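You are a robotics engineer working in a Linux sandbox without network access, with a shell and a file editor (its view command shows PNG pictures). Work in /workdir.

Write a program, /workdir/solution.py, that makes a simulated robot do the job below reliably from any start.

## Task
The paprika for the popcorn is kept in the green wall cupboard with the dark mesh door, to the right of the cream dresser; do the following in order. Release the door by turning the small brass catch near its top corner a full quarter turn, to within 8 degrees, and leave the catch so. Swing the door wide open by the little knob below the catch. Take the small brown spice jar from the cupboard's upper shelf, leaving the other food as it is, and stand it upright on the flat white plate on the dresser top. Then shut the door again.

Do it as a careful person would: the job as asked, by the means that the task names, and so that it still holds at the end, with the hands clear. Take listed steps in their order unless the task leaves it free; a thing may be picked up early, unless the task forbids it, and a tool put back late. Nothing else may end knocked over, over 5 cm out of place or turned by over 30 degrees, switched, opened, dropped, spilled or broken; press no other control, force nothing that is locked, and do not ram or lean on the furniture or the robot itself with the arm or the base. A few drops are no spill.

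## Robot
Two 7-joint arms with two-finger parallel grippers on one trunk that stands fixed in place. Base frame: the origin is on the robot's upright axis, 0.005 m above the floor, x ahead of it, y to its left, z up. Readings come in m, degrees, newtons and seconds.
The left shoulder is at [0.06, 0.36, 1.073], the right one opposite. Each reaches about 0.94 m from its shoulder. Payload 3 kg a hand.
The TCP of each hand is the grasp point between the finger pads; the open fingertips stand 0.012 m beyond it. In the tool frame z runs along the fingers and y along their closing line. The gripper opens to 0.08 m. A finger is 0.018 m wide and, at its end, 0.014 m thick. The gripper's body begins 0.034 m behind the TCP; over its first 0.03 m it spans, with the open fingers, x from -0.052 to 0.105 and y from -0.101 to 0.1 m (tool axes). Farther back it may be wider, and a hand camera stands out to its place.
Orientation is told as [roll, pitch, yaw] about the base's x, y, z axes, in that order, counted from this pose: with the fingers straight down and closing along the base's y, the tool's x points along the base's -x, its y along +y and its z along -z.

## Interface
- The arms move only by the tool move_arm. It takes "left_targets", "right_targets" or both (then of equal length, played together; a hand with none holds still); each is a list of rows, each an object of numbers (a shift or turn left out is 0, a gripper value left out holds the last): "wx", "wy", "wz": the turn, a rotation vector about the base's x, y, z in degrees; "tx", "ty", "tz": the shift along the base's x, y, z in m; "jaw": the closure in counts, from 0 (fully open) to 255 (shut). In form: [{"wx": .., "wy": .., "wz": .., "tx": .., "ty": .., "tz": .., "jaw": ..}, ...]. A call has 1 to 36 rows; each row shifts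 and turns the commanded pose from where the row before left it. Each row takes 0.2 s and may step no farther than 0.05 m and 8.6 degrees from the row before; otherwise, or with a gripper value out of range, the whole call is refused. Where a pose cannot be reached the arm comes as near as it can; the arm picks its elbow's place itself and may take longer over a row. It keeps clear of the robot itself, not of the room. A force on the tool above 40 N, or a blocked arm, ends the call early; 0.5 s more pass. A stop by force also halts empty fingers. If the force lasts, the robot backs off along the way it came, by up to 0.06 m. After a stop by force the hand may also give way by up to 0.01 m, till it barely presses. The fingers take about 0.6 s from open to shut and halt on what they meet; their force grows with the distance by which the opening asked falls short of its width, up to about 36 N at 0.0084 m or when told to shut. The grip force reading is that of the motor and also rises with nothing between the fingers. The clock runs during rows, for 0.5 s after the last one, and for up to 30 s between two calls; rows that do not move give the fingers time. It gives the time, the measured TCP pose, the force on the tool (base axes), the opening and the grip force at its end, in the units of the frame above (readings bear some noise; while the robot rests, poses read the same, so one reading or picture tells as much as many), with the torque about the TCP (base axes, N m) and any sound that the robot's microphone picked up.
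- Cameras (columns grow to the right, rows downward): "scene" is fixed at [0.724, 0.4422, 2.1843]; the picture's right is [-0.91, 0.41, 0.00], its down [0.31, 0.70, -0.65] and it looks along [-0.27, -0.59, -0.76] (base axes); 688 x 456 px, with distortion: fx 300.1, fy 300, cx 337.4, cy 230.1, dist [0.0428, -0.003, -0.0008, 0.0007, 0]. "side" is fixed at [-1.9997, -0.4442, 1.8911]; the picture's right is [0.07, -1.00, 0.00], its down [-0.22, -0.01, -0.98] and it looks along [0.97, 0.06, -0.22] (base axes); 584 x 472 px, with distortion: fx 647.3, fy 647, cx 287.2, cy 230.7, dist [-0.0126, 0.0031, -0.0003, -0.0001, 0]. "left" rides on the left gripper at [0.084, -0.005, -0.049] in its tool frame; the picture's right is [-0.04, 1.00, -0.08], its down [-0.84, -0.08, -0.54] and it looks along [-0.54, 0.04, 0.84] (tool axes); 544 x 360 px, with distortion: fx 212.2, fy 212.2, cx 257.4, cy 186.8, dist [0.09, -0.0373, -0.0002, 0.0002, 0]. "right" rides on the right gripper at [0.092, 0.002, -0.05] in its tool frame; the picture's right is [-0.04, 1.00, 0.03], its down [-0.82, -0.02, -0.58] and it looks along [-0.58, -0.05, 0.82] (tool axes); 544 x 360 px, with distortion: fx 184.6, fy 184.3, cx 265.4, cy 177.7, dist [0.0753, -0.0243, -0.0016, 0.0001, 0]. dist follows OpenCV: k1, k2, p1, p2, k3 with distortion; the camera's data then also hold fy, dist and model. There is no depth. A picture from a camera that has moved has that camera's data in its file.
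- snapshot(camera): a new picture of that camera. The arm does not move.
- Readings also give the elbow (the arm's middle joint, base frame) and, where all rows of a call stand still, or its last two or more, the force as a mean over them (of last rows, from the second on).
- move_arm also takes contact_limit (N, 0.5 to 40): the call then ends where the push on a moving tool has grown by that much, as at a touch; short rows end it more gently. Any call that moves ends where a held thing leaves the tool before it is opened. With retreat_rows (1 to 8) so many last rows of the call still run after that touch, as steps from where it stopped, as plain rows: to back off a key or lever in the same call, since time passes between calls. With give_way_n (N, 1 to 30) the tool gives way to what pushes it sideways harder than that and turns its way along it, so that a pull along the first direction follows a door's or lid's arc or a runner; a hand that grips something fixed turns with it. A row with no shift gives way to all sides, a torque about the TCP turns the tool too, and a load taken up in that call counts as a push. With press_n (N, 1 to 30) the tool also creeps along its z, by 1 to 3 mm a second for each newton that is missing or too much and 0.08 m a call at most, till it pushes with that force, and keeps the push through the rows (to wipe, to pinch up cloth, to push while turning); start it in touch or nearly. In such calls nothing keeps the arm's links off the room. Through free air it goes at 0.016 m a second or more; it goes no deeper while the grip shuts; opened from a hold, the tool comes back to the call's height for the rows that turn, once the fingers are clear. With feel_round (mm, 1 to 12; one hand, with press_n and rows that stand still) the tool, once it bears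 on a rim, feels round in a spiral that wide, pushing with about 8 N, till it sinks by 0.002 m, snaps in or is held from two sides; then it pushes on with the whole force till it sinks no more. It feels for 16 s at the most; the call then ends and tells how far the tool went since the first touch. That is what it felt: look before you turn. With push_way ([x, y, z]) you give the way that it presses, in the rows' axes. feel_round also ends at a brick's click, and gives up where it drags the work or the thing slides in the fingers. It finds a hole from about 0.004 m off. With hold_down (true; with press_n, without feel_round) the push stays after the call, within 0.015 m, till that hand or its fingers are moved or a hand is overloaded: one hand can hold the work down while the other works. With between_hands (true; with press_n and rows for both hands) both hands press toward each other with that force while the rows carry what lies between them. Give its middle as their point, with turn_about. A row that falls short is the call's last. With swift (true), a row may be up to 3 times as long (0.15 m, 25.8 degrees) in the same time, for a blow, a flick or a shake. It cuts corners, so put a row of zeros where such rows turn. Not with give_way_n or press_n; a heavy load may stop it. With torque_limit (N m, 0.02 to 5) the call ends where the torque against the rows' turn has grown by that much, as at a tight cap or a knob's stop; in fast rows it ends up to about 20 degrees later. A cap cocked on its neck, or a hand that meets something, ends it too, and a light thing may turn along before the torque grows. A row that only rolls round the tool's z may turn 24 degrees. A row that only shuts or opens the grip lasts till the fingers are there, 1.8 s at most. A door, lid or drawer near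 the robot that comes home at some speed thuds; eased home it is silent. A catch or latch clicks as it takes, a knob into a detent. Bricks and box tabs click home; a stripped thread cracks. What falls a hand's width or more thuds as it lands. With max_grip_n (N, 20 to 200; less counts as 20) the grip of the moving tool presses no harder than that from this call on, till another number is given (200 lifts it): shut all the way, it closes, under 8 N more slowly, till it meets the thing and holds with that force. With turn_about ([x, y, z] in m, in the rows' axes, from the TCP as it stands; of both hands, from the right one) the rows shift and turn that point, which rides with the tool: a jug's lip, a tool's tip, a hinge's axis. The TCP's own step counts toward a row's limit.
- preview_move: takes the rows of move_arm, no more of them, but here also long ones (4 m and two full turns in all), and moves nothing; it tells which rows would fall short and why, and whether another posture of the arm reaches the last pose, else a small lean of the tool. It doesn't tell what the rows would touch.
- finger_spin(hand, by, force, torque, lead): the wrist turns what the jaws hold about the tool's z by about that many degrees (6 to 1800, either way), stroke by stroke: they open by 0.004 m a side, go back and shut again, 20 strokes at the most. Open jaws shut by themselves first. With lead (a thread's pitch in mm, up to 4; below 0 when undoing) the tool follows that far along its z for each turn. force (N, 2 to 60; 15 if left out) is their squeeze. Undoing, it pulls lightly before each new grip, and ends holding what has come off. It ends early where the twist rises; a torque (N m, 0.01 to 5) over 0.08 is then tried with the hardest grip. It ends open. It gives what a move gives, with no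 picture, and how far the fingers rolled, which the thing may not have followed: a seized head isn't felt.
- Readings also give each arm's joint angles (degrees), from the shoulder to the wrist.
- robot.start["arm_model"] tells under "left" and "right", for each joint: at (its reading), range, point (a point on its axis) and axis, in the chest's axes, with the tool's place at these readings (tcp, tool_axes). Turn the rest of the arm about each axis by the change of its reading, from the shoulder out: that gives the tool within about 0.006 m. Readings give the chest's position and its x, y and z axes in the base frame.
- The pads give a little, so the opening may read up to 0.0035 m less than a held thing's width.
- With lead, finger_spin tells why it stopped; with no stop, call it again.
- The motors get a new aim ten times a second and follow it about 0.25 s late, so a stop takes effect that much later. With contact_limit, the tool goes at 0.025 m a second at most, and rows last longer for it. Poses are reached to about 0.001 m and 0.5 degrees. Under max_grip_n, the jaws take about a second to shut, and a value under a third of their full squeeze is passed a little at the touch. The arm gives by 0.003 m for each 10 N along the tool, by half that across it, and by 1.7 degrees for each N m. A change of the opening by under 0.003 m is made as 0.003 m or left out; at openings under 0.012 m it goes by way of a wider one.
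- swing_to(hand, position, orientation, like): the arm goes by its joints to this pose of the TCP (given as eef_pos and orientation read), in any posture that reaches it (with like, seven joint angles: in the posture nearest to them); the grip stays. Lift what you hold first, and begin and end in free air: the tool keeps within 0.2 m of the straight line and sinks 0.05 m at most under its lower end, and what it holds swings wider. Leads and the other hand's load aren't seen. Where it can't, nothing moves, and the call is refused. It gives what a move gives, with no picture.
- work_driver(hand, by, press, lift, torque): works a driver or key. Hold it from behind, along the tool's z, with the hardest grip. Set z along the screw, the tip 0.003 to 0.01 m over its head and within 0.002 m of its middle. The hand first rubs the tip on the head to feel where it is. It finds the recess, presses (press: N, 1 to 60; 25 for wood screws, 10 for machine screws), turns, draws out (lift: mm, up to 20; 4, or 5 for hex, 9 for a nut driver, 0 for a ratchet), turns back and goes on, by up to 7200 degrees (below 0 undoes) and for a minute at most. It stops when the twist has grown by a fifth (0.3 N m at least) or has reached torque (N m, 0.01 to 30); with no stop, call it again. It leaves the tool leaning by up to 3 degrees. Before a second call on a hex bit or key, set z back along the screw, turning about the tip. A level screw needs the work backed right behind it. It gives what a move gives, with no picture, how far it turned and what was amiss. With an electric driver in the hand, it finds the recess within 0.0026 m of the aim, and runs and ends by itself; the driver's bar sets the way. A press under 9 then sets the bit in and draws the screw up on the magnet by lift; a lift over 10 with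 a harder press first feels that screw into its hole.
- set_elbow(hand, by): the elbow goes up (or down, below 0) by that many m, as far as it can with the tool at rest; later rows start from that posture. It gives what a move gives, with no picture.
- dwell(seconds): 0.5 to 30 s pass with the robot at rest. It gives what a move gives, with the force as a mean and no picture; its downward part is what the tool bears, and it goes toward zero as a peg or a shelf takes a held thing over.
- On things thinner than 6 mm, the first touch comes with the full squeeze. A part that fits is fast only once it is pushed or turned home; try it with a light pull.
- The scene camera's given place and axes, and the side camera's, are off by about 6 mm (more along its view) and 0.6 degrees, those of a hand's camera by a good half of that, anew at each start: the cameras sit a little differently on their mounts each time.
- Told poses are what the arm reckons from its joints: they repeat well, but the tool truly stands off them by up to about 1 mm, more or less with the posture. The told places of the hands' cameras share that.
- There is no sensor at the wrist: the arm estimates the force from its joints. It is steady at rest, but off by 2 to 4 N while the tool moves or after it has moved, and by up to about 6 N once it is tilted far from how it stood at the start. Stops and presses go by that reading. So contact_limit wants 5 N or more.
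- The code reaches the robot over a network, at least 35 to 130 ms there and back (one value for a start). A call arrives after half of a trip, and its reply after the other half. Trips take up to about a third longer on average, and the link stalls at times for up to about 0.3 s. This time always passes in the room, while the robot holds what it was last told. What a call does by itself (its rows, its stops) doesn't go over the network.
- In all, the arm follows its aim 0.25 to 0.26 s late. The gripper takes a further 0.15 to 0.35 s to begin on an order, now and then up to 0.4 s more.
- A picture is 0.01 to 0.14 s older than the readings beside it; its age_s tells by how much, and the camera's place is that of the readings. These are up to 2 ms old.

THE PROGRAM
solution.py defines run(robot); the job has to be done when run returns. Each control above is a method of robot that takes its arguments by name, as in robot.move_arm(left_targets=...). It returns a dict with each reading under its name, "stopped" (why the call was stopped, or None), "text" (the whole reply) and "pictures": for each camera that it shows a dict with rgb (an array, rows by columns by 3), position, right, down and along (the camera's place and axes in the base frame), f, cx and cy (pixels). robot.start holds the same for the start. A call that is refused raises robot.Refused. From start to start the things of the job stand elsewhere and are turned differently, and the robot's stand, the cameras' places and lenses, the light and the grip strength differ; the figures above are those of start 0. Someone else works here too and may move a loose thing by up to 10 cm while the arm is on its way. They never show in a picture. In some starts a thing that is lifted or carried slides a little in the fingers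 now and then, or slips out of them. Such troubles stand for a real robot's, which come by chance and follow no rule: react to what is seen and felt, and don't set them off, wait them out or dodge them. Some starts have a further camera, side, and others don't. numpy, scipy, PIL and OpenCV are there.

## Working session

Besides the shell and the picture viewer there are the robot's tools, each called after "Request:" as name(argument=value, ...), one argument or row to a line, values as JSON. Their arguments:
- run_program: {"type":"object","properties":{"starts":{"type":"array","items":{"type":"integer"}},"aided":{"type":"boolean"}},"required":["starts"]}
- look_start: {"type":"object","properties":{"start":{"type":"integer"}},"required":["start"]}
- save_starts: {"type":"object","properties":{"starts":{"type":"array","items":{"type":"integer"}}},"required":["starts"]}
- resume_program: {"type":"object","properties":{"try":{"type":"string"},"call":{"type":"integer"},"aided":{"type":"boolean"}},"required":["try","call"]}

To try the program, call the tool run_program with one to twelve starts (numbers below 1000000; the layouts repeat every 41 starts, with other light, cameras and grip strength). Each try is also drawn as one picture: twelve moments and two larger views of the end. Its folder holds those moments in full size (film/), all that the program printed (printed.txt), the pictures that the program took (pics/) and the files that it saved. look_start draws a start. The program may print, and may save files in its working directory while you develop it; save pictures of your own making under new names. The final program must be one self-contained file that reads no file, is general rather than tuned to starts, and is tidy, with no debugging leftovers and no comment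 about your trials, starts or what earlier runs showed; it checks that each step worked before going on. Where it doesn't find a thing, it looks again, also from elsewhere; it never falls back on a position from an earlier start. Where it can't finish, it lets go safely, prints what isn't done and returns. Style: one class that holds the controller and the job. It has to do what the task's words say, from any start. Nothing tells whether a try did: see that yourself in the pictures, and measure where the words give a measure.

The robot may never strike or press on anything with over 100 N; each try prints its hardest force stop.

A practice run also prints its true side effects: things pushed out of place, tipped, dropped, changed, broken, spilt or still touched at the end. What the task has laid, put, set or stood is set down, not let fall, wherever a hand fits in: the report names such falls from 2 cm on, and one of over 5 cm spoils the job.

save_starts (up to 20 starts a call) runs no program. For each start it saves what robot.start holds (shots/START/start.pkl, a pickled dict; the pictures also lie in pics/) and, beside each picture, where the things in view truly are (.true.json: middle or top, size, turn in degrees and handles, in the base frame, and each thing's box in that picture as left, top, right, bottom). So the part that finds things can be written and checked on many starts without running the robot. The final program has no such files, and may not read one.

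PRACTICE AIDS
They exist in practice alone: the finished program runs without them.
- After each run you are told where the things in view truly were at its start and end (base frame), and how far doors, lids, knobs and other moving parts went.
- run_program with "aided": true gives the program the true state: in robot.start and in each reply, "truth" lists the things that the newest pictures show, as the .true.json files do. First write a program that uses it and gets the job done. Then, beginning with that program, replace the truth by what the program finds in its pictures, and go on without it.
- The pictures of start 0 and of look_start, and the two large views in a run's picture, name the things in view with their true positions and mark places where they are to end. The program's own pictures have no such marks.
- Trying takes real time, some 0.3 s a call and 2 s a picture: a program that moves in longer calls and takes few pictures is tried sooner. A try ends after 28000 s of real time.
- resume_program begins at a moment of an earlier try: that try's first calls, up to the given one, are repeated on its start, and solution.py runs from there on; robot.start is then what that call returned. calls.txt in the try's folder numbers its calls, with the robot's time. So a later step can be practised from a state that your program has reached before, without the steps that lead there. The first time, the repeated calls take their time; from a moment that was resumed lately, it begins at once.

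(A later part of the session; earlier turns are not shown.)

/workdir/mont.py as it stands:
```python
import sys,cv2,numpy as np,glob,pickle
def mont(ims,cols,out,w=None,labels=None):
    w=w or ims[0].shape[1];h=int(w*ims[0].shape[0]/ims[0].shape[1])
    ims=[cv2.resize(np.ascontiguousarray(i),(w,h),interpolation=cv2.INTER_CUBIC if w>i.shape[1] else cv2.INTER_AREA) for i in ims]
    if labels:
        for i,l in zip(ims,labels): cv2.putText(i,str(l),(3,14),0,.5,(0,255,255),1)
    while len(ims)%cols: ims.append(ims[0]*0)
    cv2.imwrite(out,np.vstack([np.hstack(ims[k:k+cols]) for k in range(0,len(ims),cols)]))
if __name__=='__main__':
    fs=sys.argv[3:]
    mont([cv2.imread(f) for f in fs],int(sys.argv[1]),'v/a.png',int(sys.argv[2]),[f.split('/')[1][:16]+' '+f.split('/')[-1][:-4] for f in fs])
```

```bash
cd /workdir; sed -n 520,1020p solution.py
```

```text
        nearest = box_distance(points, CASE_BOXES) - radii
        if self.food is not None:
            inside = np.clip(points[..., :2], SHELF_GRID[0, -1], SHELF_GRID[-1, 0])
            aside = ndimage.map_coordinates(self.food, np.abs(inside).transpose(2, 0, 1) / SHELF_CELL, order=1)
            aside += np.linalg.norm(points[..., :2] - inside, axis=-1)
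            above = points[..., 2] - SHELF_TOP - FOOD_RADIUS
            nearest = np.minimum(nearest, np.hypot(aside, above) - FOOD_RADIUS - radii)
            hand = np.s_[:, np.sum(self.ball_frame < 7):]
            nearest[hand] = 2 * nearest[hand] + LEAST_ROOM
        if self.jar is not None:
            nearest = np.minimum(nearest, 4 * (cylinder_distance(points, self.jar) - radii))
        return nearest

    def distances(self, q, door=None, working=False):
        """How far each part of the arm is from all that it must not touch, for each posture.

        While working, the fingers and the fittings that they take are left out.
        """
        q = np.atleast_2d(q)
        points, radii = self.bulk(q, working)
        nearest = box_distance(points, ROBOT_BOXES) - radii
        if self.hinge is None:
            nearest = np.minimum(nearest, box_distance(points, UNSEEN_BOXES) - radii)
        else:
            local = self.to_cupboard(points)
            on_door = local @ turn("z", self.door if door is None else door)
            parts = [(local, self.room), (on_door, DOOR_BOX)]
            if not working:
                parts += [(local, CATCH_BOX), (on_door, KNOB_BOX)]
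            outside = np.min([box_distance(*part) for part in parts], 0) - radii
            nearest = np.min([nearest, outside, self.from_case(local, radii)], 0)
        upper, lower = np.flatnonzero(self.ball_frame <= 4)[::2], np.flatnonzero(self.ball_frame >= 5)
        a, b = points[:, upper], points[:, lower]
        apart = np.sqrt(np.abs((a * a).sum(2)[:, :, None] + (b * b).sum(2)[:, None] - 2 * a @ b.transpose(0, 2, 1)))
        itself = (apart - self.ball_pairs[np.ix_(upper, lower)]).min((1, 2))
        limits = 0.4 * np.minimum(q - self.low, self.high - q)
        stretch = 0.4 * (q[:, 3] - np.radians(35))
        upright = np.ones(len(q)) if self.held is None else 0.3 * (tool_poses(q)[1][:, 2] @ self.held[1] - 0.7)
        return np.c_[nearest, itself, limits, stretch, upright]

    def strain(self, q):
        """A cost for joints near their limits, where the arm shifts its elbow by itself."""
        return 0.15 * (np.maximum(0, 0.45 - np.minimum(q - self.low, self.high - q)) ** 2).sum(1)

    def clearance(self, q, **state):
        q = np.atleast_2d(q)
        return np.concatenate([self.distances(q[k:k + 200], **state).min(1) for k in range(0, len(q), 200)] + [[]])

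    def trace(self, q, poses, states, floor=0.0):
        """Follow tool poses from many postures at once.

        Gives the least clearance so far at each pose, (poses, postures), and the last postures.
        """
        q, worst, history = q.copy(), np.full(len(q), np.inf), []
        for (position, rotation), state in zip(poses, states):
            live = np.flatnonzero(worst > floor)
            if len(live):
                moved, reached = self.solve(q[live], np.broadcast_to(position, (len(q), 3))[live],
                                            np.broadcast_to(rotation, (len(q), 3, 3))[live], 4)
                reached &= np.abs(moved - q[live]).max(1) < 0.35
                worst[live] = np.minimum(worst[live], np.where(reached, self.clearance(moved, **state), -1))
                q[live] = moved
            history.append(worst.copy())
        return np.array(history), q

    def rehearse(self, move, low, high, rounds, enough=0.04):
        """Breed the free choices of a move, and its postures, for the most room all along it.

        move(choices) gives the tool poses and the state at each. Gives the best choices, their
        postures at the first and the last pose, and the least clearance up to each pose.
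        """
        choices = self.rng.uniform(low, high, (800, len(low)))
        q, which = self.postures(*move(choices)[0][0], 4)
        choices, kept = choices[which], None
        if not len(q):
            return choices, q, q, np.zeros((0, 1))
        for generation in range(rounds):
            room, last = self.trace(q, *move(choices), -0.02)
            pool = choices, q, last, room.T
            if kept:
                pool = [np.concatenate(pair) for pair in zip(kept, pool)]
            score = np.clip(pool[3], -0.02, enough + 0.01)
            best = np.argsort(-score[:, -1] - 0.3 * score.mean(1))[:40]
            kept = [part[best] for part in pool]
            if not len(best) or kept[3][:, -1].min() > enough:
                break
            first, second, third = self.rng.integers(len(best), size=(3, 300))
            spread = self.rng.uniform(0.1, 1, (300, 1)) * 0.93 ** generation
            jitter = self.rng.normal(0, 0.1, (300, len(low))) * np.subtract(high, low)
            choices = np.clip(kept[0][first] + spread * (jitter + kept[0][second] - kept[0][third]), low, high)
            q, reached = self.solve(self.rng.normal(kept[1][first], 0.3 * spread), *move(choices)[0][0], 10)
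            choices, q = np.vstack([kept[0][0], choices[reached]]), np.vstack([kept[1][0], q[reached]])
        return kept

    # ---------------------------------------------------------------- ways through free air
    # A way is an array of rows: seven joint angles, then 1 where the step to them is made
    # by set_elbow and 0 where it is made by the least joint motion, as move_arm makes it.

    def steer(self, starts, ends, needed, steps=70):
        """Head from each start for its end until something is too near. Gives ways and arrivals."""
        q, count = starts.copy(), len(starts)
        ways, length = np.zeros((count, steps, 8)), np.zeros(count, int)
        arrived, by_elbow, live = np.zeros(count, bool), np.zeros(count, bool), np.arange(count)
        for step in range(steps):
            idle, lift, mobility = self_motion(q[live])
            rest = ends[live] - q[live]
            along = (idle * rest).sum(1)
            across = np.linalg.norm(rest - along[:, None] * idle, axis=1)
            arrived[live] = (across < 0.01) & (np.abs(along) < 0.05)
            elbow = (by_elbow[live] | (across < 0.04)) & (np.abs(lift) > 0.05)
            elbow &= np.abs(along) > np.where(by_elbow[live], 0.01, 0.05)
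            change = np.zeros_like(rest)
            for halfway in (False, True):
                if halfway:
                    idle = self_motion(q[live] + change / 2)[0]
                part = (idle * rest).sum(1, keepdims=True) * idle
                change = np.where(elbow[:, None], part, rest - part)
                change /= np.maximum(1, np.maximum(sweep(change) / 0.03, np.abs(change).max(1) / 0.1))[:, None]
            moved = q[live] + change
            going = ~arrived[live] & (elbow | (across > 0.01)) & ((mobility > 0.025) | (step < 2))
            going[going] = self.clearance(moved[going]) > needed(moved[going])
            by_elbow[live] = elbow
            live = live[going]
            if not len(live):
                break
            q[live], length[live] = moved[going], step + 1
            ways[live, step] = np.c_[q[live], by_elbow[live]]
        return [way[:n] for way, n in zip(ways, length)], arrived

    @staticmethod
    def effort(way):
        """The cost of a way up to each of its rows."""
        steps = np.diff(way, axis=0)
        return np.r_[0, np.cumsum(sweep(steps[:, :7]) + 0.05 * np.abs(steps[:, 7]))]

    def scatter(self, seeds):
        """Free postures round some seeds, half of them with the upper arm about upright."""
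        q = np.clip(self.rng.normal(np.tile(seeds, (5, 1)), [1.5, .7, 1.5, .7, .5, .5, .5]), self.low, self.high)
        q[::2, 1] *= self.rng.uniform(-0.3, 0.2, len(q[::2]))
        return np.vstack([q[self.clearance(q) > 0.015], seeds])[:len(seeds)]

    def find_way(self, goals):
        """A way from here to one of the goals, by two random trees. Gives (way, goal number) or None.

        The margin that the way keeps shrinks for as long as none is found.
        """
        start = self.joints()
        ends = np.vstack([start, goals])
        at_ends = self.clearance(ends) - 0.004

        def needed(q):
            past_door = np.minimum(1, 0.4 + 1.2 * np.abs(q[:, 1])) if self.door > 45 else 1
            return np.minimum(margin * past_door, (at_ends + 0.12 * sweep(q[:, None] - ends)).min(1))

        def extend(tree, targets, steps):
            tips = np.array([way[-1, :7] for way in tree])
            nearest = np.linalg.norm(targets[:, None] - tips, axis=2).argmin(1)
            ways, arrived = self.steer(tips[nearest], targets, needed, steps)
            whole = [np.vstack([tree[k], way]) for k, way in zip(nearest, ways)]
            for way, added in zip(whole, ways):
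                tree.extend(way[:len(way) - cut] for cut in range(1, len(added), 6))
            return whole, arrived

        trees = [np.r_[start, 0][None]], [np.r_[goal, 0][None] for goal in goals]
        side, branches = 1, list(trees[1])
        for margin in np.geomspace(0.05, 0.018, 300):
            met, arrived = extend(trees[1 - side], np.array([way[-1, :7] for way in branches]), 70)
            if arrived.any():
                break
            side = 1 - side
            seeds = np.array([trees[side][k][-1, :7] for k in self.rng.integers(len(trees[side]), size=32)])
            branches, _ = extend(trees[side], self.scatter(seeds), 30)
        else:
            return None
        joined = []
        for k in np.flatnonzero(arrived):
            out, back = (met[k], branches[k]) if side else (branches[k], met[k])
            joined.append((np.vstack([out, np.c_[back[-2::-1, :7], back[:0:-1, 7]]]), back[0, :7]))
        way, goal = min(joined, key=lambda pair: self.effort(pair[0])[-1])
        return self.shorten(way, needed), int(sweep(goals - goal).argmin())

    def shorten(self, way, needed):
        for _ in range(10):
            effort = self.effort(way)
            first, last = np.sort(self.rng.integers(len(way), size=(2, 40)), axis=0)
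            worth = effort[last] - effort[first] > sweep(way[last, :7] - way[first, :7]) + 0.15
            if not worth.any():
                break
            first, last = first[worth], last[worth]
            cuts, arrived = self.steer(way[first, :7], way[last, :7], needed)
            options = [np.vstack([way[:first[k] + 1], cuts[k], way[last[k] + 1:]]) for k in np.flatnonzero(arrived)]
            best = min(options, key=lambda option: self.effort(option)[-1], default=way)
            if self.effort(best)[-1] < effort[-1] - 0.08:
                way = best
        return way

    def row_room(self, poses):
        """The least clearance that the arm, as it really stands, would have along these tool poses."""
        return self.trace(self.joints()[None], poses, [{}] * len(poses), -1)[0][-1, 0]

    def follow(self, way):
        """Move along a way. Gives up, with the arm at rest, where the real posture would come too near.

        The posture strays most by a singularity, so it is checked just after each one too.
        """
        singular = self_motion(way[:, :7])[2] < 0.05
        breaks = np.flatnonzero((way[1:-1, 7] != way[2:, 7]) | singular[:-2] & ~singular[1:-1]) + 1
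        for stretch in np.split(way[1:], breaks):
            for piece in np.array_split(stretch, len(stretch) // 16 + 1) if len(stretch) else []:
                planned = min(self.clearance(np.vstack([self.joints(), piece[:, :7]])).min(), 0.04)
                needed, poses = min(0.6 * planned, planned - 0.004), list(zip(*tool_poses(piece[:, :7])))
                self.aim = self.pose()
                if piece[0, 7]:
                    moved = self.set_elbow_like(piece[-1, :7], needed)
                else:
                    moved = self.row_room(poses) > needed and self.play(poses, 0.045, 8.0)
                if not moved:
                    return False
        return True

    def travel(self, goals, leniency=0.0):
        """Take the arm through free air to one of these postures. Gives that one's number.

        Near its limits the arm strays from a posture. With leniency, each new try may end farther off.
        """
        patience, slack = 12, 1.0
        while patience > 0 and len(goals):
            found = self.find_way(goals)
            patience -= 1 if found else 3
            if found and self.follow(found[0]):
                goal, real = goals[found[1]], self.joints()
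                origins, _ = arm_frames([goal, real])
                if np.abs(origins[0] - origins[1]).max() < 0.015 * slack and sweep(goal - real) < 0.07 * slack:
                    return found[1]
                slack += leniency
        raise RuntimeError("the arm found no free way")

    def best_postures(self, q, clearance, enough, count=40):
        """Numbers of the postures with the most room, those that need the least travel first."""
        room = np.minimum(clearance, enough)
        good = np.flatnonzero((room > 0.004) & (room > 0.8 * room.max(initial=0)))
        return good[np.argsort(sweep(q[good] - self.joints()))[:count]]

    def go_to(self, position, rotation):
        """Take the tool through free air to a pose. Tells whether any posture reaches it."""
        q, _ = self.postures(position[None], rotation[None], 300)
        room = self.clearance(q)
        best = self.best_postures(q, room, 0.05)
        if not len(best):
            return False
        self.aim = start, heading = self.pose()
        twist = turn_between(heading, rotation)
        parts = np.linspace(0, 1, int(np.linalg.norm(position - start) / 0.02 + np.linalg.norm(twist) / 0.1) + 2)
        line = [(start + t * (position - start), Rotation.from_rotvec(t * twist).as_matrix() @ heading) for t in parts]
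        straight = self.trace(self.joints()[None], line, [{}] * len(line))[0][:, 0]
        if straight[-1] < max(0.85 * min(0.045, straight[0], room[best].min()), 0.004):
            self.travel(q[best])
        return self.play([(position, rotation)])

    # ---------------------------------------------------------------- looking

    def look(self, camera="right"):
        view = dict(self.robot.snapshot(camera=camera)["pictures"][camera])
        view.setdefault("fy", view["f"])
        view.setdefault("dist", np.zeros(5))
        view["rgb"] = np.asarray(view["rgb"], np.float32)
        view["log"] = np.log(cv2.GaussianBlur(view["rgb"], (0, 0), 0.8) + 4)
        view["told"] = np.array(view["position"]), np.column_stack([view["right"], view["down"], view["along"]])
        if camera in ("left", "right"):
            view["hand"] = *self.pose(camera), self.reading[camera + "_finger_gap"]
        return self.mounted(view, self.mount if camera == "right" else np.zeros(6))

    @staticmethod
    def mounted(view, mount):
        """The view with its camera shifted and turned on its bracket by so much."""
        position, axes = view["told"]
        return {**view, "position": position + axes @ mount[:3],
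                "axes": axes @ Rotation.from_rotvec(mount[3:]).as_matrix()}

    def look_from(self, eye, target, up=(0, 0, 1)):
        """Bring the hand's camera to a place and look at another. Gives a list of one view, or of none."""
        heading = axes_of(target - eye, up) @ turn("z", 90) @ self.camera[1].T
        rotation = axes_of(heading[:, 2], heading[:, 0])
        return [self.look()] if self.go_to(eye - rotation @ self.camera[0], rotation) else []

    def best_of(self, score, low, high, count):
        """The row of numbers between low and high that scores best, and its score."""
        rows = self.rng.uniform(low, high, (count, len(low)))
        scores = np.concatenate([score(part) for part in np.array_split(rows, count // 1000 + 1)])
        for spread in np.geomspace(0.05, 0.002, 25):
            best = np.argsort(-scores)[:30]
            first, second, third = rows[self.rng.choice(best, (3, 120))]
            jitter = self.rng.normal(0, spread, first.shape) * np.subtract(high, low)
            young = np.clip(first + self.rng.random((120, 1)) * (jitter + second - third), low, high)
            rows, scores = np.vstack([rows[best], young]), np.r_[scores[best], score(young)]
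        return rows[scores.argmax()], scores.max()

    # ---------------------------------------------------------------- finding the cupboard

    def spot_door(self, view):
        """Search a view for the shut door: a green frame, lighter than its mesh and than the wall."""
        edges = np.array([*DOOR_EDGES[:3], POST_EDGE, *MESH_EDGES])
        pairs = np.linspace(edges[:, 0], edges[:, 1], 10, axis=1) + np.multiply.outer([0.011, -0.011], edges[:, 2:])

        def score(places):
            points = np.einsum("nij,pekj->pekni", turn("z", places[:, 3]), pairs) + places[:, :3]
            pixels, seen = project(view, points)
            change = np.subtract(*sample(view["log"], pixels))
            greener, lighter = -change @ RED, change[..., 1]
            step = np.vstack([np.minimum(greener, lighter + 0.3)[:4], lighter[4:]])
            return (np.tanh(step / 0.25) * seen.all(0)).mean((0, 1))

        return self.best_of(score, [-0.05, -1.05, 1.12, -20], [0.6, -0.6, 1.28, 20], 30000)

    def fit_cupboard(self, views):
        """Fit the cupboard's place, and how the camera sits on its bracket, to the shut door's edges.

        Gives the share of the edges in the last view that show where the fit has them.
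        """
        def misses(x):
            shifted = [self.mounted(view, x[4:]) for view in views]
            found = [(project(shifted[k], x[:3] + line @ turn("z", x[3]).T)[0] - pixels) * normals * weight[:, None]
                     for k, line, pixels, normals, weight, _ in edges]
            return np.vstack(found).sum(1)

        def residuals(x):
            miss = misses(x)
            return np.r_[miss / (1 + (miss / (0.15 * reach)) ** 2) ** 0.4, x[4:] / MOUNT_PLAY]

        fit = np.r_[self.hinge, np.degrees(np.arctan2(self.axes[1, 0], self.axes[0, 0])), self.mount]
        for reach in (12, 6, 3):
            edges = []
            for k, view in enumerate(self.mounted(view, self.mount) for view in views):
                eye = self.to_cupboard(view["position"])
                post_shows = np.cross(DOOR_EDGES[3, 0] - eye, POST_EDGE[0] - eye)[2] > 0
                for start, end, inward in (*DOOR_EDGES[:3], POST_EDGE if post_shows else DOOR_EDGES[3]):
                    if (eye - start) @ inward > 0:
                        line = np.linspace(start, end, 40)
                        edges.append((k, line, *find_edge(view, self.to_base(line), self.axes @ inward, reach)))
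            fit = optimize.least_squares(residuals, fit, x_scale="jac", max_nfev=12).x
            self.hinge, self.axes, self.mount = fit[:3], turn("z", fit[3]), fit[4:]
        weights, seen = np.hstack([edge[-2:] for edge in edges if edge[0] == len(views) - 1])
        return np.sum(weights > 0.5) / max(seen.sum(), 20)

    def refit_cupboard(self, view):
        """Add a view of the shut door to the fit, if it agrees. Gives that view with the camera as now fitted."""
        before = self.hinge, self.axes, self.mount
        if self.fit_cupboard([*self.door_views, view]) > 0.7:
            self.door_views.append(view)
        else:
            self.hinge, self.axes, self.mount = before
        return self.mounted(view, self.mount)

    def find_cupboard(self):
        """Look at the wall to the right until the door is found, and confirmed from nearer by.

        A view with the hand rolled on its side tells the cupboard's place from the camera's own offset.
        """
        position, rotation = self.pose()
        self.play([(np.maximum(position, DRAWN_IN), rotation)])
        for eye, target in WALL_VIEWS:
            self.hinge, self.mount = None, np.zeros(6)
            self.door_views = self.look_from(eye, target)
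            place, match = self.spot_door(*self.door_views) if self.door_views else (None, 0)
            if match < 0.7:
                continue
            self.hinge, self.axes = place[:3], turn("z", place[3])
            if self.fit_cupboard(self.door_views) > 0.6:
                self.door_views += self.look_from(*self.to_base(DOOR_VIEW))
                if self.fit_cupboard(self.door_views) > 0.6:
                    for view in self.look_from(*self.to_base(ROLLED_VIEW), -self.axes[:, 0]):
                        self.refit_cupboard(view)
                    return
        self.hinge = None
        raise RuntimeError("the cupboard wasn't found")

    def catch_angle(self, view):
        """The angle at which both sides and the end of the brass bar show best in a view, and how well."""
        angles = np.arange(-10, 101)
        points, along, outward = straight_edges(CATCH_EDGES, self.to_base(CATCH), self.axes @ turn("y", angles))
        side_shows = ((view["position"] - points) * outward).sum(2, keepdims=True) > 0
        outline = points - side_shows * CATCH_THICK * self.axes[:, 1], along, outward
        width = 0.003 * view["f"] / np.linalg.norm(self.to_base(CATCH) - view["position"])
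        sides = soft(steps(view, outline, width).std(2), 0.15).reshape(len(angles), 3, -1).mean(2)
        match = sides.prod(1) ** (1 / 3)
        return angles[match.argmax()], match.max()

    def door_angle(self, view):
        """The angle at which the door's knob and outline match a view best, and how well.

        The hinge may lie a little off its fitted place.
        """
        angles, out, up = np.mgrid[-1:107:0.3, -0.006:0.0061:0.0015, -0.004:0.0041:0.002].reshape(3, -1)
        door = self.axes @ turn("z", angles)
        hinge = self.hinge + out[:, None] * door[..., 0] + np.outer(up, UP)
        rim = circle(hinge + door @ KNOB, 0.013 * door[..., 0], 0.013 * door[..., 2], np.linspace(-3, 3, 20))
        greener = soft(-steps(view, straight_edges(DOOR_EDGES[1:], hinge[:, None], door), 3) @ RED)
        match = soft(steps(view, rim, 3) @ YELLOW).mean(1) + greener.sum(1) / np.maximum((greener != 0).sum(1), 20)
        return angles[match.argmax()], match.max() / 2

    def see_door(self, view, tolerance=3.0):
        """Check the door's angle in a view, or else from elsewhere. Tells whether it stands as was thought."""
        angle, match = self.door_angle(view)
        if match > 0.4 and abs(angle - self.door) < tolerance:
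            return True
        for eye, target in SWING_VIEWS:
            if match > 0.4:
                break
            for view in self.look_from(*self.to_base([eye, target])):
                angle, match = self.door_angle(view)
        if match <= 0.4:
            raise RuntimeError("the door wasn't found")
        if abs(angle - self.door) >= tolerance:
            self.door = np.clip(angle, 0, DOOR_WIDE)
        return False

    # ---------------------------------------------------------------- finding the jar, the food and the plate

    def spot_jar(self, views, low, high, level):
        """Search a level patch of the cupboard frame for the upright jar. Gives (x, y, radius) or None."""
        def redness(rows):
            feet = self.to_base(np.c_[rows, np.full(len(rows), level)])
            return np.mean([jar_redness(view, feet, JAR_RADII.mean()) for view in views], 0)

        place, red = self.best_of(redness, low, high, 4000)
        jar, match = self.fit_jar(views, place, level)
        return jar if red > 0.2 and match > JAR_MATCH else None

    def fit_jar(self, views, near, level):
        """The (x, y, radius) with which the upright jar's outline matches best near a place, and how well."""
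        def match(rows):
            feet = self.to_base(np.c_[rows[:, :2], np.full(len(rows), level)])
            return np.mean([jar_match(view, feet, rows[:, 2]) for view in views], 0)

        return self.best_of(match, [*(near - 0.015), JAR_RADII[0]], [*(near + 0.015), JAR_RADII[1]], 2000)

    def map_food(self, views):
        """Note the shelf's cells on which a ball as thick as a sausage shows no green in any view."""
        cells = np.dstack([SHELF_GRID, np.full(SHELF_GRID.shape[:2], SHELF_TOP)])
        ball = np.array([[0, 0, 0], [0, 0, .02], [-.014, 0, .02], [.014, 0, .02], [0, -.008, .032]])
        points = cells + ball[:, None, None]
        taken, judged = np.abs(cells[..., 0] - 0.208) < 0.172, np.zeros(cells.shape[:2], bool)
        back_wall = self.to_base(np.linspace([0.08, -0.29, 0.33], [0.34, -0.29, 0.37], 40))
        for view in views:
            eye = self.to_cupboard(view["position"])
            rays = eye + np.multiply.outer(np.linspace(0.3, 1.4, 50), points - eye)
            colour, seen = colours({**view, "log": cv2.GaussianBlur(view["log"], (0, 0), 1.0)}, self.to_base(points))
            seen &= cylinder_distance(rays, self.jar).min(0) > 0.004
            taken &= (~seen | (colour @ RED > np.median(colours(view, back_wall)[0] @ RED) + 0.18)).all(0)
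            judged |= seen.all(0)
        taken = ndimage.binary_opening(taken & judged, np.ones((3, 2)))
        self.food = ndimage.distance_transform_edt(~taken) * SHELF_CELL if taken.any() else np.ones(taken.shape)

    def survey_shelf(self):
        """Find the jar and the other food on the upper shelf, in two views from different places."""
        views = []
        for eye, target in SHELF_VIEWS:
            views += self.look_from(*self.to_base([eye, target]))
            jar = self.spot_jar(views[-2:], *SHELF_RANGE, SHELF_TOP) if len(views) > 1 else None
            if jar is not None:
                self.jar = np.r_[jar, JAR_HEIGHT * jar[2]]
                self.map_food(views[-2:])
                return
        raise RuntimeError("no jar stands on the upper shelf")

    def see_jar(self):
        """Look at the jar again, and note its place if all of it shows. Tells whether it is still about there."""
        view = self.look()
        shown = project(view, self.jar_foot() + np.outer(np.linspace(0, 1.1, 8), self.jar[3] * UP))[1].mean()
        jar, match = self.fit_jar([view], self.jar[:2], SHELF_TOP)
        there = match >= shown * JAR_MATCH and (shown < 1 or np.abs(jar[:2] - self.jar[:2]).max() < 0.013)
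        if not there:
            jar = self.spot_jar([view], *SHELF_RANGE, SHELF_TOP)
        if jar is not None and (shown == 1 or not there):
            change = np.r_[jar, JAR_HEIGHT * jar[2]] - self.jar
            self.jar = self.jar + change * (0.5 if np.abs(change).max() < JAR_SCATTER else 1)
        return there

    def jar_foot(self):
        return self.to_base(np.r_[self.jar[:2], SHELF_TOP])

    def fit_held_jar(self, view):
        """How the jar has slid and swung between the pads, by its lid. Gives its foot, its axis and the match."""
        def seats(rows):
            axis = Rotation.from_rotvec(rows[:, 2:] @ np.eye(3)[1:], degrees=True).apply(self.held[1])
            return (ahead + rows[:, :1]) * np.cross(axis, [0, 1, 0]) - rows[:, 1:2] * axis, axis

        def match(rows):
            foot, axis = seats(rows)
            rim, _, outward = jar_outlines(view, position + foot @ rotation.T, axis @ rotation.T, self.jar_size[0])[2]
            (top, *sides), _ = colours(view, rim + np.multiply.outer([-0.3, -0.14, -0.06, 0.02], outward))
            deep, inner, outer = soft(np.linalg.norm(sides - top, axis=-1), 0.4)
            return (outer - np.maximum(deep, inner)).mean(1) - 0.1 * ((rows / [0.006, 1, 60, 30]) ** 2).sum(1)

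        position, rotation, _ = view["hand"]
        ahead = self.held[0] @ np.cross(self.held[1], [0, 1, 0])
        best, score = self.best_of(match, [-0.008, 0.02, -30, -18], [0.008, 0.075, 30, 18], 12000)
        foot, axis = seats(best[None])
        return foot[0], axis[0], score

    def arm_mask(self, view):
```

```bash
cd /workdir; sed -n 1020,1517p solution.py
```

```text
    def arm_mask(self, view):
        """An image that is 1 where the right arm or its load hides the room from a camera."""
        points, radii = self.bulk(self.joints())
        pixels, _ = project(view, points[0])
        depths = (points[0] - view["position"]) @ view["axes"][:, 2]
        mask = np.zeros((*view["rgb"].shape[:2], 1), np.uint8)
        for k in np.flatnonzero(depths > 0.5 * np.linalg.norm(points[0] - view["position"], axis=1) + radii / 2):
            cv2.circle(mask, pixels[k].astype(int).tolist(), int(1.15 * view["f"] * radii[k] / depths[k]), 1, -1)
        return mask

    def spot_plate(self, view):
        """Search a view for the plate, a white disc on the wooden top. Gives its floor's middle and the match."""
        def match(rows):
            radii = rows[:, 3:]
            rim, _, outward = circle(self.to_base(rows[:, :3]), radii * [1, 0, 0], radii * [0, 1, 0],
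                                     np.linspace(-3.08, 3.08, 48))
            (middle, inner, outer), seen = colours(view, rim + np.multiply.outer([-0.2, -0.06, 0.04], outward))
            seen = seen.all(0) & (sample(hidden, project(view, rim - 0.1 * outward)[0])[..., 0] < 0.5)
            whiter = outer @ YELLOW - np.maximum(inner @ YELLOW, middle @ YELLOW)
            return (soft(whiter) * seen).sum(1) / np.maximum(seen.sum(1), 24)

        hidden = self.arm_mask(view)
        plate, score = self.best_of(match, *PLATE_RANGE, 6000)
        return self.to_base(plate[:3] - [0, 0, PLATE_DEPTH]), score

    def find_plate(self):
        """The middle of the plate's floor, or None.

        The hands' cameras place it best. The scene camera is set right by them, and stands in where they see little.
        """
        near, (afar, afar_match) = map(self.spot_plate, [self.look("left"), self.look("scene")])
        if near[1] < PLATE_MATCH:
            near = max(near, self.spot_plate(self.look()), key=lambda sight: sight[1])
        found, match = near
        if match < min(PLATE_MATCH, afar_match):
            found, match = afar - self.scene_error, afar_match
        elif afar_match > 0.45 and np.linalg.norm(afar - found) < 0.06:
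            self.scene_error = afar - found
        return found if match > 0.38 else None

    # ---------------------------------------------------------------- the catch

    def release_door(self, angle=0.0):
        """Turn the catch, thought to stand at this angle, until it is seen at the quarter turn."""
        for _ in range(4):
            angle = self.turn_catch(angle)
            if angle >= CATCH_DONE:
                return
        raise RuntimeError("the catch didn't come to the quarter turn")

    def see_catch(self):
        angle, match = self.catch_angle(self.refit_cupboard(self.look()))
        if match < 0.6:
            pose = self.pose()
            for view in self.look_from(*self.to_base(CATCH_VIEW)):
                angle, match = self.catch_angle(self.refit_cupboard(view))
            if match < 0.6 or not self.go_to(*pose):
                raise RuntimeError("the catch wasn't found")
        return min(max(angle, 0), 90)

    def turn_catch(self, angle):
        """Pinch the catch's fin and roll it from this angle to its stop. Gives the angle seen at the end.

        Where the catch is far, the hand leans towards the shoulder.
        """
        nearer = unit((self.to_cupboard(SHOULDER) - CATCH) * [1, 0, 1])
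        along_fin = turn("y", np.linspace(angle, 92, 10)) @ [-1, 0, 0]

        def move(choices):
            arc = self.to_base(CATCH + [0, 0.006 + 0.012 * np.sin(np.radians(lean)), 0] + 0.014 * along_fin)
            pointing = unit([0, -1, 0] - np.tan(np.radians(lean)) * nearer)
            rolls = [self.axes @ axes_of(pointing, np.copysign(1, choices) * way) for way in along_fin]
            back = -0.05 * self.axes @ pointing
            poses = [(arc[0] + back, rolls[0]), *zip(arc, rolls), (arc[-1] + back, rolls[-1])]
            return poses, [{"working": True}] * len(poses)

        self.set_gap(0.03)
        for lean in range(0, 31, 3):
            choices, q, _, room = self.rehearse(move, [-1], [1], 3, 0.025)
            if room[:, -1].max(initial=0) > 0.02:
                break
        best = self.best_postures(q, room[:, -1], 0.04)
        choice = choices[best[self.travel(q[best])]]
        seen = self.see_catch()
        if abs(seen - angle) > 10 or seen >= CATCH_DONE:
            return seen
        (poses, _), led_home = move(choice), False
        if self.approach(poses[:2]):
            self.set_gap(0)
            led_home = 0.003 < self.gap() < 0.02 and self.play(poses[2:-1], degrees=4) and 0.003 < self.gap() < 0.015
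            self.set_gap(0.03)
        self.shift(poses[0][0] - poses[1][0])
        seen = self.see_catch()
        return 90 if led_home and seen > 75 else seen

    def approach(self, poses):
        """Creep up to a grip. A touch just short of it does no harm, and the hand eases off it."""
        if self.play(poses, 0.01, contact_limit=12):
            return True
        return np.linalg.norm(self.aim[0] - poses[-1][0]) < 0.006 and self.shift(-0.002 * self.aim[1][:, 2])

    # ---------------------------------------------------------------- the door

    def knob_pose(self, angle, grip, back=0.0):
        """The tool's pose on the knob with the door at this angle, or so far back from it.

        A grip is the roll about the knob's axis, the hand's lean, and the lean of the way back.
        """
        rolled = self.axes @ turn("z", angle) @ turn("y", grip[..., 0])
        rotation = rolled @ turn("z", -grip[..., 1]) @ axes_of([0, -1, 0], [-1, 0, 0])
        away = (rolled @ turn("z", -grip[..., 2]))[..., 1] if angle > 45 else -rotation[..., 2]
        return self.to_base(turn("z", angle) @ KNOB) + back * away, rotation

    def plan_stroke(self, target):
        """Postures just before the knob, their grips, and how far to the target one stroke takes the door."""
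        def move(grips):
            return ([self.knob_pose(angle, grips, back) for angle, back in steps],
                    [{"door": angle, "working": back < KNOB_BACK} for angle, back in steps])

        for share, needed in ((1, 0.02), (0.96, 0.02), (0.9, 0.02), (0.6, 0.015), (0.3, 0.0)):
            end = self.door + share * (target - self.door)
            narrow, wide = sorted((self.door, end))
            steps = [(a, 0) for a in np.linspace(wide, narrow, int((wide - narrow) / 4) + 2)]
            steps = [(wide, KNOB_BACK), (wide, KNOB_BACK / 2), *steps, (narrow, KNOB_BACK / 2), (narrow, KNOB_BACK)]
            grips, first, last, room = self.rehearse(move, [-190, 0, -50], [10, 45, 80], 10, 0.033)
            if room[:, -1].max(initial=0) > needed:
                break
        q = last if target > self.door else first
        best = self.best_postures(q, room[:, -1], 0.04)
        return q[best], grips[best], end

    def stroke_door(self, target):
        """Take the knob and swing the door as far towards the target as one grip allows."""
        self.set_gap(0.055)
        q, grips, end = self.plan_stroke(target)
        grip = grips[self.travel(q)]
        if not self.see_door(self.look() if self.door else self.refit_cupboard(self.look())):
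            return
        led = False
        if self.approach([self.knob_pose(self.door, grip, back) for back in (KNOB_BACK, 0)]):
            self.set_gap(0)
            led = 0.018 < self.gap() < 0.03 and self.swing_knob(grip, end)
            self.set_gap(0.055)
        self.shift(self.knob_pose(self.door, grip, KNOB_BACK)[0] - self.knob_pose(self.door, grip)[0])
        self.see_door(self.look(), 3.0 if led else 0.5)

    def swing_knob(self, grip, end):
        """Lead the gripped knob along its arc. Tells whether it stayed in the fingers.

        The door is eased up to its stop at either end.
        """
        last = np.clip(end, 4, DOOR_WIDE - 2)
        angles = np.linspace(self.door, last, int(abs(last - self.door) / 2) + 2)[1:]
        legs = [(leg, {}) for leg in np.array_split(angles, len(angles) // 9 + 1)]
        if end < 1:
            legs.append(([2, 0, -1.5], {"step": 0.003, "contact_limit": 18}))
        elif end > DOOR_WIDE - 1:
            legs.append(([DOOR_WIDE + 1.2], {"step": 0.002, "contact_limit": 10}))
        for leg, options in legs:
            moved = self.play([self.knob_pose(angle, grip) for angle in leg], **options)
            if self.gap() < 0.015:
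                return False
            x, y, _ = self.to_cupboard(self.pose()[0])
            angle = np.degrees(np.arctan2(y, x) - np.arctan2(KNOB[1], KNOB[0]))
            home = end < 1 and (not moved or "click" in self.reading["text"])
            self.door = 0.0 if angle < (2 if home else 0) else min(angle, DOOR_WIDE)
            if not moved:
                break
        return True

    def swing_door(self, target, tolerance):
        for _ in range(6):
            if abs(self.door - target) < tolerance:
                return
            self.stroke_door(target)
        if abs(self.door - target) >= tolerance:
            raise RuntimeError(f"the door stays at {self.door:.0f} degrees")

    # ---------------------------------------------------------------- taking the jar

    def rough_grasps(self):
        """Many postures with the hand about at the jar, those with the most room first."""
        yaw, pitch = self.rng.uniform([-70, -10], [50, 45], (600, 2)).T
        rotations = self.axes @ turn("z", yaw) @ turn("x", pitch) @ axes_of([0, -1, 0], [0, 0, 1])
        middle = self.to_base(np.r_[self.jar[:2], SHELF_TOP + 0.7 * self.jar[3]])
        q = self.postures(middle - 0.01 * rotations[:, :, 2], rotations, 4)[0]
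        q = q[(np.abs(q[:, None, :3] - self.dead_ends).max(2) > 1).all(1)]
        return q[np.argsort(-self.clearance(q))]

    def plan_grasp(self, askew, offset, shy, high, like):
        """The postures with most room that hold the jar with this leeway, near a given posture if there is one."""
        height = self.jar[3]

        def terms(q):
            position, rotation = tool_poses(q)
            position, rotation = self.to_cupboard(position), self.axes.T @ rotation
            ahead = unit(np.cross(UP, rotation[:, :, 1]))[:, :2]
            to_jar = self.jar[:2] - position[:, :2]
            short, aside = (to_jar * ahead).sum(1), (to_jar * rotation[:, :2, 1]).sum(1)
            steep, roll = -rotation[:, 2, 2], rotation[:, 2, 1]
            level = position[:, 2] - 0.003 * steep - SHELF_TOP
            cost = crowding(self.distances(q), 0.024) + self.strain(q) + 0.0015 * short / shy
            cost += 0.02 * (steep - 0.4) ** 2 + 0.01 * roll ** 2 + 4 * (level - 0.55 * height) ** 2
            return np.c_[cost, short, shy - short, offset - aside, offset + aside, 0.05 * (askew - roll),
                         0.05 * (askew + roll), level - 0.4 * height, high * height - level]

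        q, grasps = self.rough_grasps() if like is None else like[None], []
        while len(q) and len(grasps) < 10:
            change, cost = least(lambda changes: terms(q[0] + changes), 7, 1.0)
            grasps.append((cost, q[0] + change))
            q = q[np.abs(q - q[0]).max(1) > 0.6]
        grasps.sort(key=lambda grasp: grasp[0] + 0.002 * sweep(grasp[1] - self.joints()))
        return [q for cost, q in grasps if np.isfinite(cost)]

    def way_out(self, q):
        """Postures that draw the hand out of the cupboard, each step into the most room, by rows alone."""
        def from_jar(q):
            points, radii = self.bulk(q)
            return cylinder_distance(self.to_cupboard(points), self.jar) - radii

        def terms(changes):
            q = way[-1] + changes @ free
            position, rotation = tool_poses(q)
            step = (position - before[0]) @ self.axes
            tilt = ((rotation[:, 2] - upright) ** 2).sum(1)
            cost = crowding(self.distances(q), 0.05) + self.strain(q) + 0.03 * tilt
            cost += 0.25 * (changes ** 2).sum(1) + 4 * (step ** 2).sum(1)
            rules = [] if self.jar is None else [from_jar(q) - beside]
            return np.column_stack([cost - 0.15 * step[:, 1], step[:, 1] - 0.006, *rules])

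        way, upright = [q], tool_poses(q)[1][0, 2]
        beside = None if self.jar is None else np.minimum(from_jar(q), 0.015) - 0.001
        while len(way) < 60:
            before = tool_poses(way[-1])
            if self.to_cupboard(before[0])[0, 1] > 0.05:
                break
            free = np.linalg.svd(jacobian(*arm_frames(way[-1]))[0])[2][:6]
            change, _ = least(terms, 6, 0.08)
            way.append(self.solve(way[-1], *tool_poses(way[-1] + change @ free), 5)[0][0])
        return np.array(way)

    def plan_way_in(self, like=None):
        """Postures from before the cupboard to the grasp, or None. The hand is set askew only where it must be."""
        best, most = None, LEAST_ROOM
        for *leeway, enough in GRASPS:
            for q in self.plan_grasp(*leeway, like)[:3]:
                if self.clearance(q)[0] > most + 0.0005:
                    way = self.way_out(q)[::-1]
                    if self.clearance(way).min() > most + 0.0005:
                        best, most = way, self.clearance(way).min()
                if most > enough:
                    return best
        if best is None:
            self.dead_ends = self.dead_ends[:0]
        return best

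    def thread(self, way):
        """Creep along a narrow way of postures, step by step where it is tight. Tells whether it got through.

        The elbow is set right where it strays, and no step is made that would bring the real posture too near.
        """
        room, first = self.clearance(way), 0
        while first < len(way) - 1:
            end = first + (4 if room[first:first + 4].min() > 0.015 else 2)
            poses = list(zip(*tool_poses(way[first + 1:end])))
            planned = room[first:end].min()
            needed = min(np.clip(planned - 0.002, LEAST_ROOM, 0.002), planned - 0.0005)
            if not (self.set_elbow_like(way[first], needed) and self.row_room(poses) >= needed
                    and self.play(poses, 0.02, contact_limit=12)):
                return False
            first = end - 1
        return True

    def hold(self, foot, axis):
        """Note how the jar sits in the hand, by its foot and axis in the tool frame."""
        radius, height = self.jar_size
        ring = turn("z", np.arange(0, 360, 45))[:, :, 0] * (radius - 0.006)
        rims = np.vstack([ring + [0, 0, 0.007], ring + [0, 0, height - 0.007]])
        core = np.linspace([0, 0, radius, radius], [0, 0, height - radius, radius], 3)
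        self.load = np.vstack([np.c_[rims, np.full(len(rims), 0.007)], core])
        self.load[:, :3] = foot + self.load[:, :3] @ axes_of(axis, [0, 1, 0]).T
        self.held = foot, axis

    def let_go(self):
        self.set_gap(0.08)
        self.held, self.load = None, np.zeros((0, 4))

    def holding(self):
        return self.gap() > 1.4 * self.jar_size[0]

    def back_out(self):
        for _ in range(10):
            if self.held is not None and not self.holding():
                self.let_go()
            if self.thread(self.way_out(self.joints())):
                return
        raise RuntimeError("the hand is held up in the cupboard")

    def join(self, way):
        """Get onto a way: straight across where there is room, else at its outer end. Gives its rest, or None."""
        ahead = min(sweep(way - self.joints()).argmin() + 1, len(way) - 1)
        link = np.linspace(self.joints(), way[ahead], int(sweep(way[ahead] - self.joints()) / 0.04) + 2)
        if len(link) < 6 and self.clearance(link[1:]).min() > 0.8 * self.clearance(way).min():
            return np.vstack([link[:-1], way[ahead:]])
        self.back_out()
        try:
            self.travel(way[:1], 0.4)
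        except RuntimeError:
            self.dead_ends = np.vstack([self.dead_ends, way[-1, :3]])
            return None
        return way

    def reach_jar(self):
        """Bring the open fingers round the jar, looking three times on the way. Tells whether they got there."""
        self.grasp = None
        for distance in (1.0, 0.08, 0.04, 0.0):
            way = self.plan_way_in(self.grasp)
            if way is not None:
                way = self.join(way)
            if way is None:
                return False
            self.grasp, (positions, _) = way[-1], tool_poses(way)
            count = np.sum(np.linalg.norm(positions - positions[-1], axis=1) >= distance)
            if not self.thread(way[:max(count, 1)]) or distance and not self.see_jar():
                return False
        return True

    def take_jar(self):
        """One go at the jar. Tells whether the hand is out of the cupboard with it."""
        self.let_go()
        self.survey_shelf()
        if self.reach_jar():
            self.grip_jar()
        self.back_out()
        if self.held is None:
            return False
        foot, axis = self.held
        squared = unit(np.clip(axis, [-1, -PAD_SKEW, -1], [1, PAD_SKEW, 1]))
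        self.hold(foot + (foot @ axis) * (squared - axis), squared)
        return True

    def grip_jar(self):
        """Shut the fingers, and lift the jar if it is between them."""
        position, rotation = self.pose()
        foot, axis = (self.jar_foot() - position) @ rotation, rotation[2]
        ahead = unit(np.cross(axis, [0, 1, 0]))
        self.jar_size = self.jar[2:]
        self.set_gap(0)
        if self.holding():
            self.hold((foot @ ahead) * ahead + (foot @ axis) * axis, axis)
            self.jar = None
            self.lift_jar()
        else:
            self.let_go()

    def lift_jar(self):
        """Raise the jar clear of the shelf, by less where the arm has little room."""
        poses = [(self.aim[0] + up * UP, self.aim[1]) for up in (0, 0.002, 0.005, 0.01, 0.015)]
        room = self.trace(self.joints()[None], poses, [{"working": True}] * len(poses), -1)[0][:, 0]
        self.play([poses[max(1, np.sum(room > min(0.7 * room[0], 0.012)) - 1)]], contact_limit=12)

    def put_back(self):
        """Stand the jar on the shelf again, by the way that it came."""
        position, rotation = tool_poses(self.grasp)
        way = self.way_out(self.solve(self.grasp, position + 0.012 * UP, rotation, 5)[0][0])[::-1]
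        self.travel(way[:1], 0.4)
        if self.thread(way):
            self.lower_jar(self.hinge[2] + SHELF_TOP)
            self.let_go()
        self.back_out()

    # ---------------------------------------------------------------- standing it on the plate

    def over(self, spot, heading, height):
        """The tool's pose that holds the jar upright with its foot so high over a spot."""
        rotation = self.axes @ turn("z", heading) @ axes_of(self.held[1], UP).T
        return spot + height * UP - rotation @ self.held[0], rotation

    def carry_to(self, spot):
        """Carry the jar, about upright and by a short way, to over a spot. Gives the hand's heading there."""
        headings = self.rng.uniform(-50, 90, 600)
        q, which = self.postures(*self.over(spot, headings, 0.09), 6)
        poses = [self.over(spot, headings[which], height) for height in (0.09, 0.05, 0.02)]
        room = self.trace(q, poses, [{"working": True}] * len(poses))[0][-1]
        best = np.argsort(sweep(q - self.joints()) - 40 * np.minimum(room, 0.025) - 5 * np.minimum(room, 0.04))[:40]
        best = best[room[best] > 0.008]
        return headings[which[best[self.travel(q[best])]]]

    def see_held_jar(self):
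        """Note how far the jar has slid in the fingers. Its swing counts by how far the lid stands above them."""
        (old_foot, old_axis), (foot, axis, match) = self.held, self.fit_held_jar(self.look())
        if match > 0.35:
            slid = old_foot + (foot @ axis - old_foot @ old_axis) * old_axis
            trust = np.clip(30 * (self.jar_size[1] + foot @ axis - 0.012), 0, 0.5)
            self.hold(slid + trust * (foot - slid), unit(old_axis + trust * (axis - old_axis)))

    def lower_jar(self, level):
        """Lower the jar slowly until it is borne, about at this level. Tells whether it is."""
        for limit in (5, 6, 8):
            position, rotation = self.pose()
            touched = not self.shift((level - 0.015 - (position + rotation @ self.held[0])[2]) * UP, 0.001,
                                     contact_limit=limit)
            position, rotation = self.pose()
            if touched and (position + rotation @ self.held[0])[2] < level + 0.01:
                break
        return touched

    def stand_jar(self):
        """Stand the jar on the plate, following the plate if that is moved. Tells whether it stands there."""
        def still_there():
            seen = self.find_plate()
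            if not self.holding() or seen is None or np.linalg.norm(seen - plate) > 0.03:
                return False
            plate[:] = (plate + seen) / 2
            return True

        for _ in range(5):
            plate = self.find_plate()
            if not self.holding():
                return False
            if plate is None:
                self.carry_to(self.to_base(np.mean(PLATE_RANGE, 0)[:3] + 0.1 * UP))
                continue
            heading = self.carry_to(plate)
            if not still_there():
                continue
            self.see_held_jar()
            self.play([self.over(plate, heading, 0.05)], 0.015)
            self.play([self.over(plate, heading, 0.03)], 0.01, contact_limit=8)
            if still_there() and self.lower_jar(plate[2]) and still_there():
                self.leave_jar(plate)
                return True
            self.play([self.over(plate, heading, 0.09)], 0.015)
        raise RuntimeError("the plate wasn't found at rest")

    def leave_jar(self, plate):
        """Let go, see that the jar stands upright on the plate, and take the hand up and away from it."""
        self.let_go()
        self.shift(-0.07 * self.aim[1][:, 2] + 0.03 * UP, 0.01)
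        low, high = self.to_cupboard(plate) + np.array([[-0.04, -0.04, 0], [0.04, 0.04, self.jar_size[1]]])
        self.room = np.vstack([ROOM_BOXES, [[low, high]]])
        for _ in range(3):
            if self.spot_jar([self.look()], low[:2] - 0.01, high[:2] + 0.01, low[2]) is not None:
                self.go_to(self.aim[0] + 0.1 * UP, self.aim[1])
                self.room[-1, :, :2] += [[-0.06], [0.06]]
                return
            self.go_to(self.aim[0] - 0.04 * self.aim[1][:, 2], self.aim[1])
        raise RuntimeError("the jar was set down but isn't seen upright on the plate")

    def move_jar(self):
        for _ in range(6):
            if self.take_jar() and self.stand_jar():
                return
        raise RuntimeError("the arm can't reach the jar without touching the cupboard" if self.jar_size is None
                           else "the jar didn't stay in the fingers")

    # ---------------------------------------------------------------- the job

    def shut_door(self):
        if self.food is not None:
            self.back_out()
        if self.held is not None and self.holding():
            self.put_back()
        if self.held is not None and self.holding():
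            raise RuntimeError("the hand still holds the jar")
        self.let_go()
        self.food = self.jar = None
        self.swing_door(0, 0.8)

    def withdraw(self):
        """See that the catch stands as it was left, and take the hand well clear."""
        for view in self.look_from(*self.to_base(CATCH_VIEW)):
            angle, match = self.catch_angle(view)
            if match > 0.6 and angle < CATCH_DONE:
                self.release_door(angle)
        self.go_to(self.aim[0] + self.axes @ [-0.08, 0.1, 0], self.aim[1])

    def attempt(self, name, step):
        try:
            step()
        except (RuntimeError, self.robot.Refused) as trouble:
            print(f"Not done: {name} ({trouble}).")
            return False
        return True

    def run(self):
        opening = [("find the cupboard", self.find_cupboard), ("turn the catch", self.release_door),
                   ("open the door", lambda: self.swing_door(DOOR_WIDE, 5))]
        if all(self.attempt(*step) for step in opening):
            self.attempt("stand the jar on the plate", self.move_jar)
        else:
            print("Not done: the steps after that one.")
        if self.hinge is not None and self.attempt("shut the door", self.shut_door):
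            self.attempt("end with the catch turned and the hand clear", self.withdraw)


def run(robot):
    PaprikaJob(robot).run()
```

```bash
cd /workdir; python mont.py 4 400 runs/076_start98/pics/128_right.png runs/076_start98/pics/178_right.png runs/076_start102/pics/133_right.png runs/076_start102/pics/192_right.png runs/077_start103/pics/157_right.png runs/077_start103/pics/210_right.png runs/077_start105/pics/168_right.png runs/077_start105/pics/213_right.png runs/077_start106/pics/169_right.png runs/077_start106/pics/219_right.png runs/077_start107/pics/147_right.png runs/077_start107/pics/210_right.png runs/077_start108/pics/111_right.png runs/077_start108/pics/145_right.png runs/077_start109/pics/173_right.png runs/077_start109/pics/209_right.png; ls -la v/a.png
```

```text
-rw-r--r-- 1 agent agent 2302309 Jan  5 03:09 v/a.png
```

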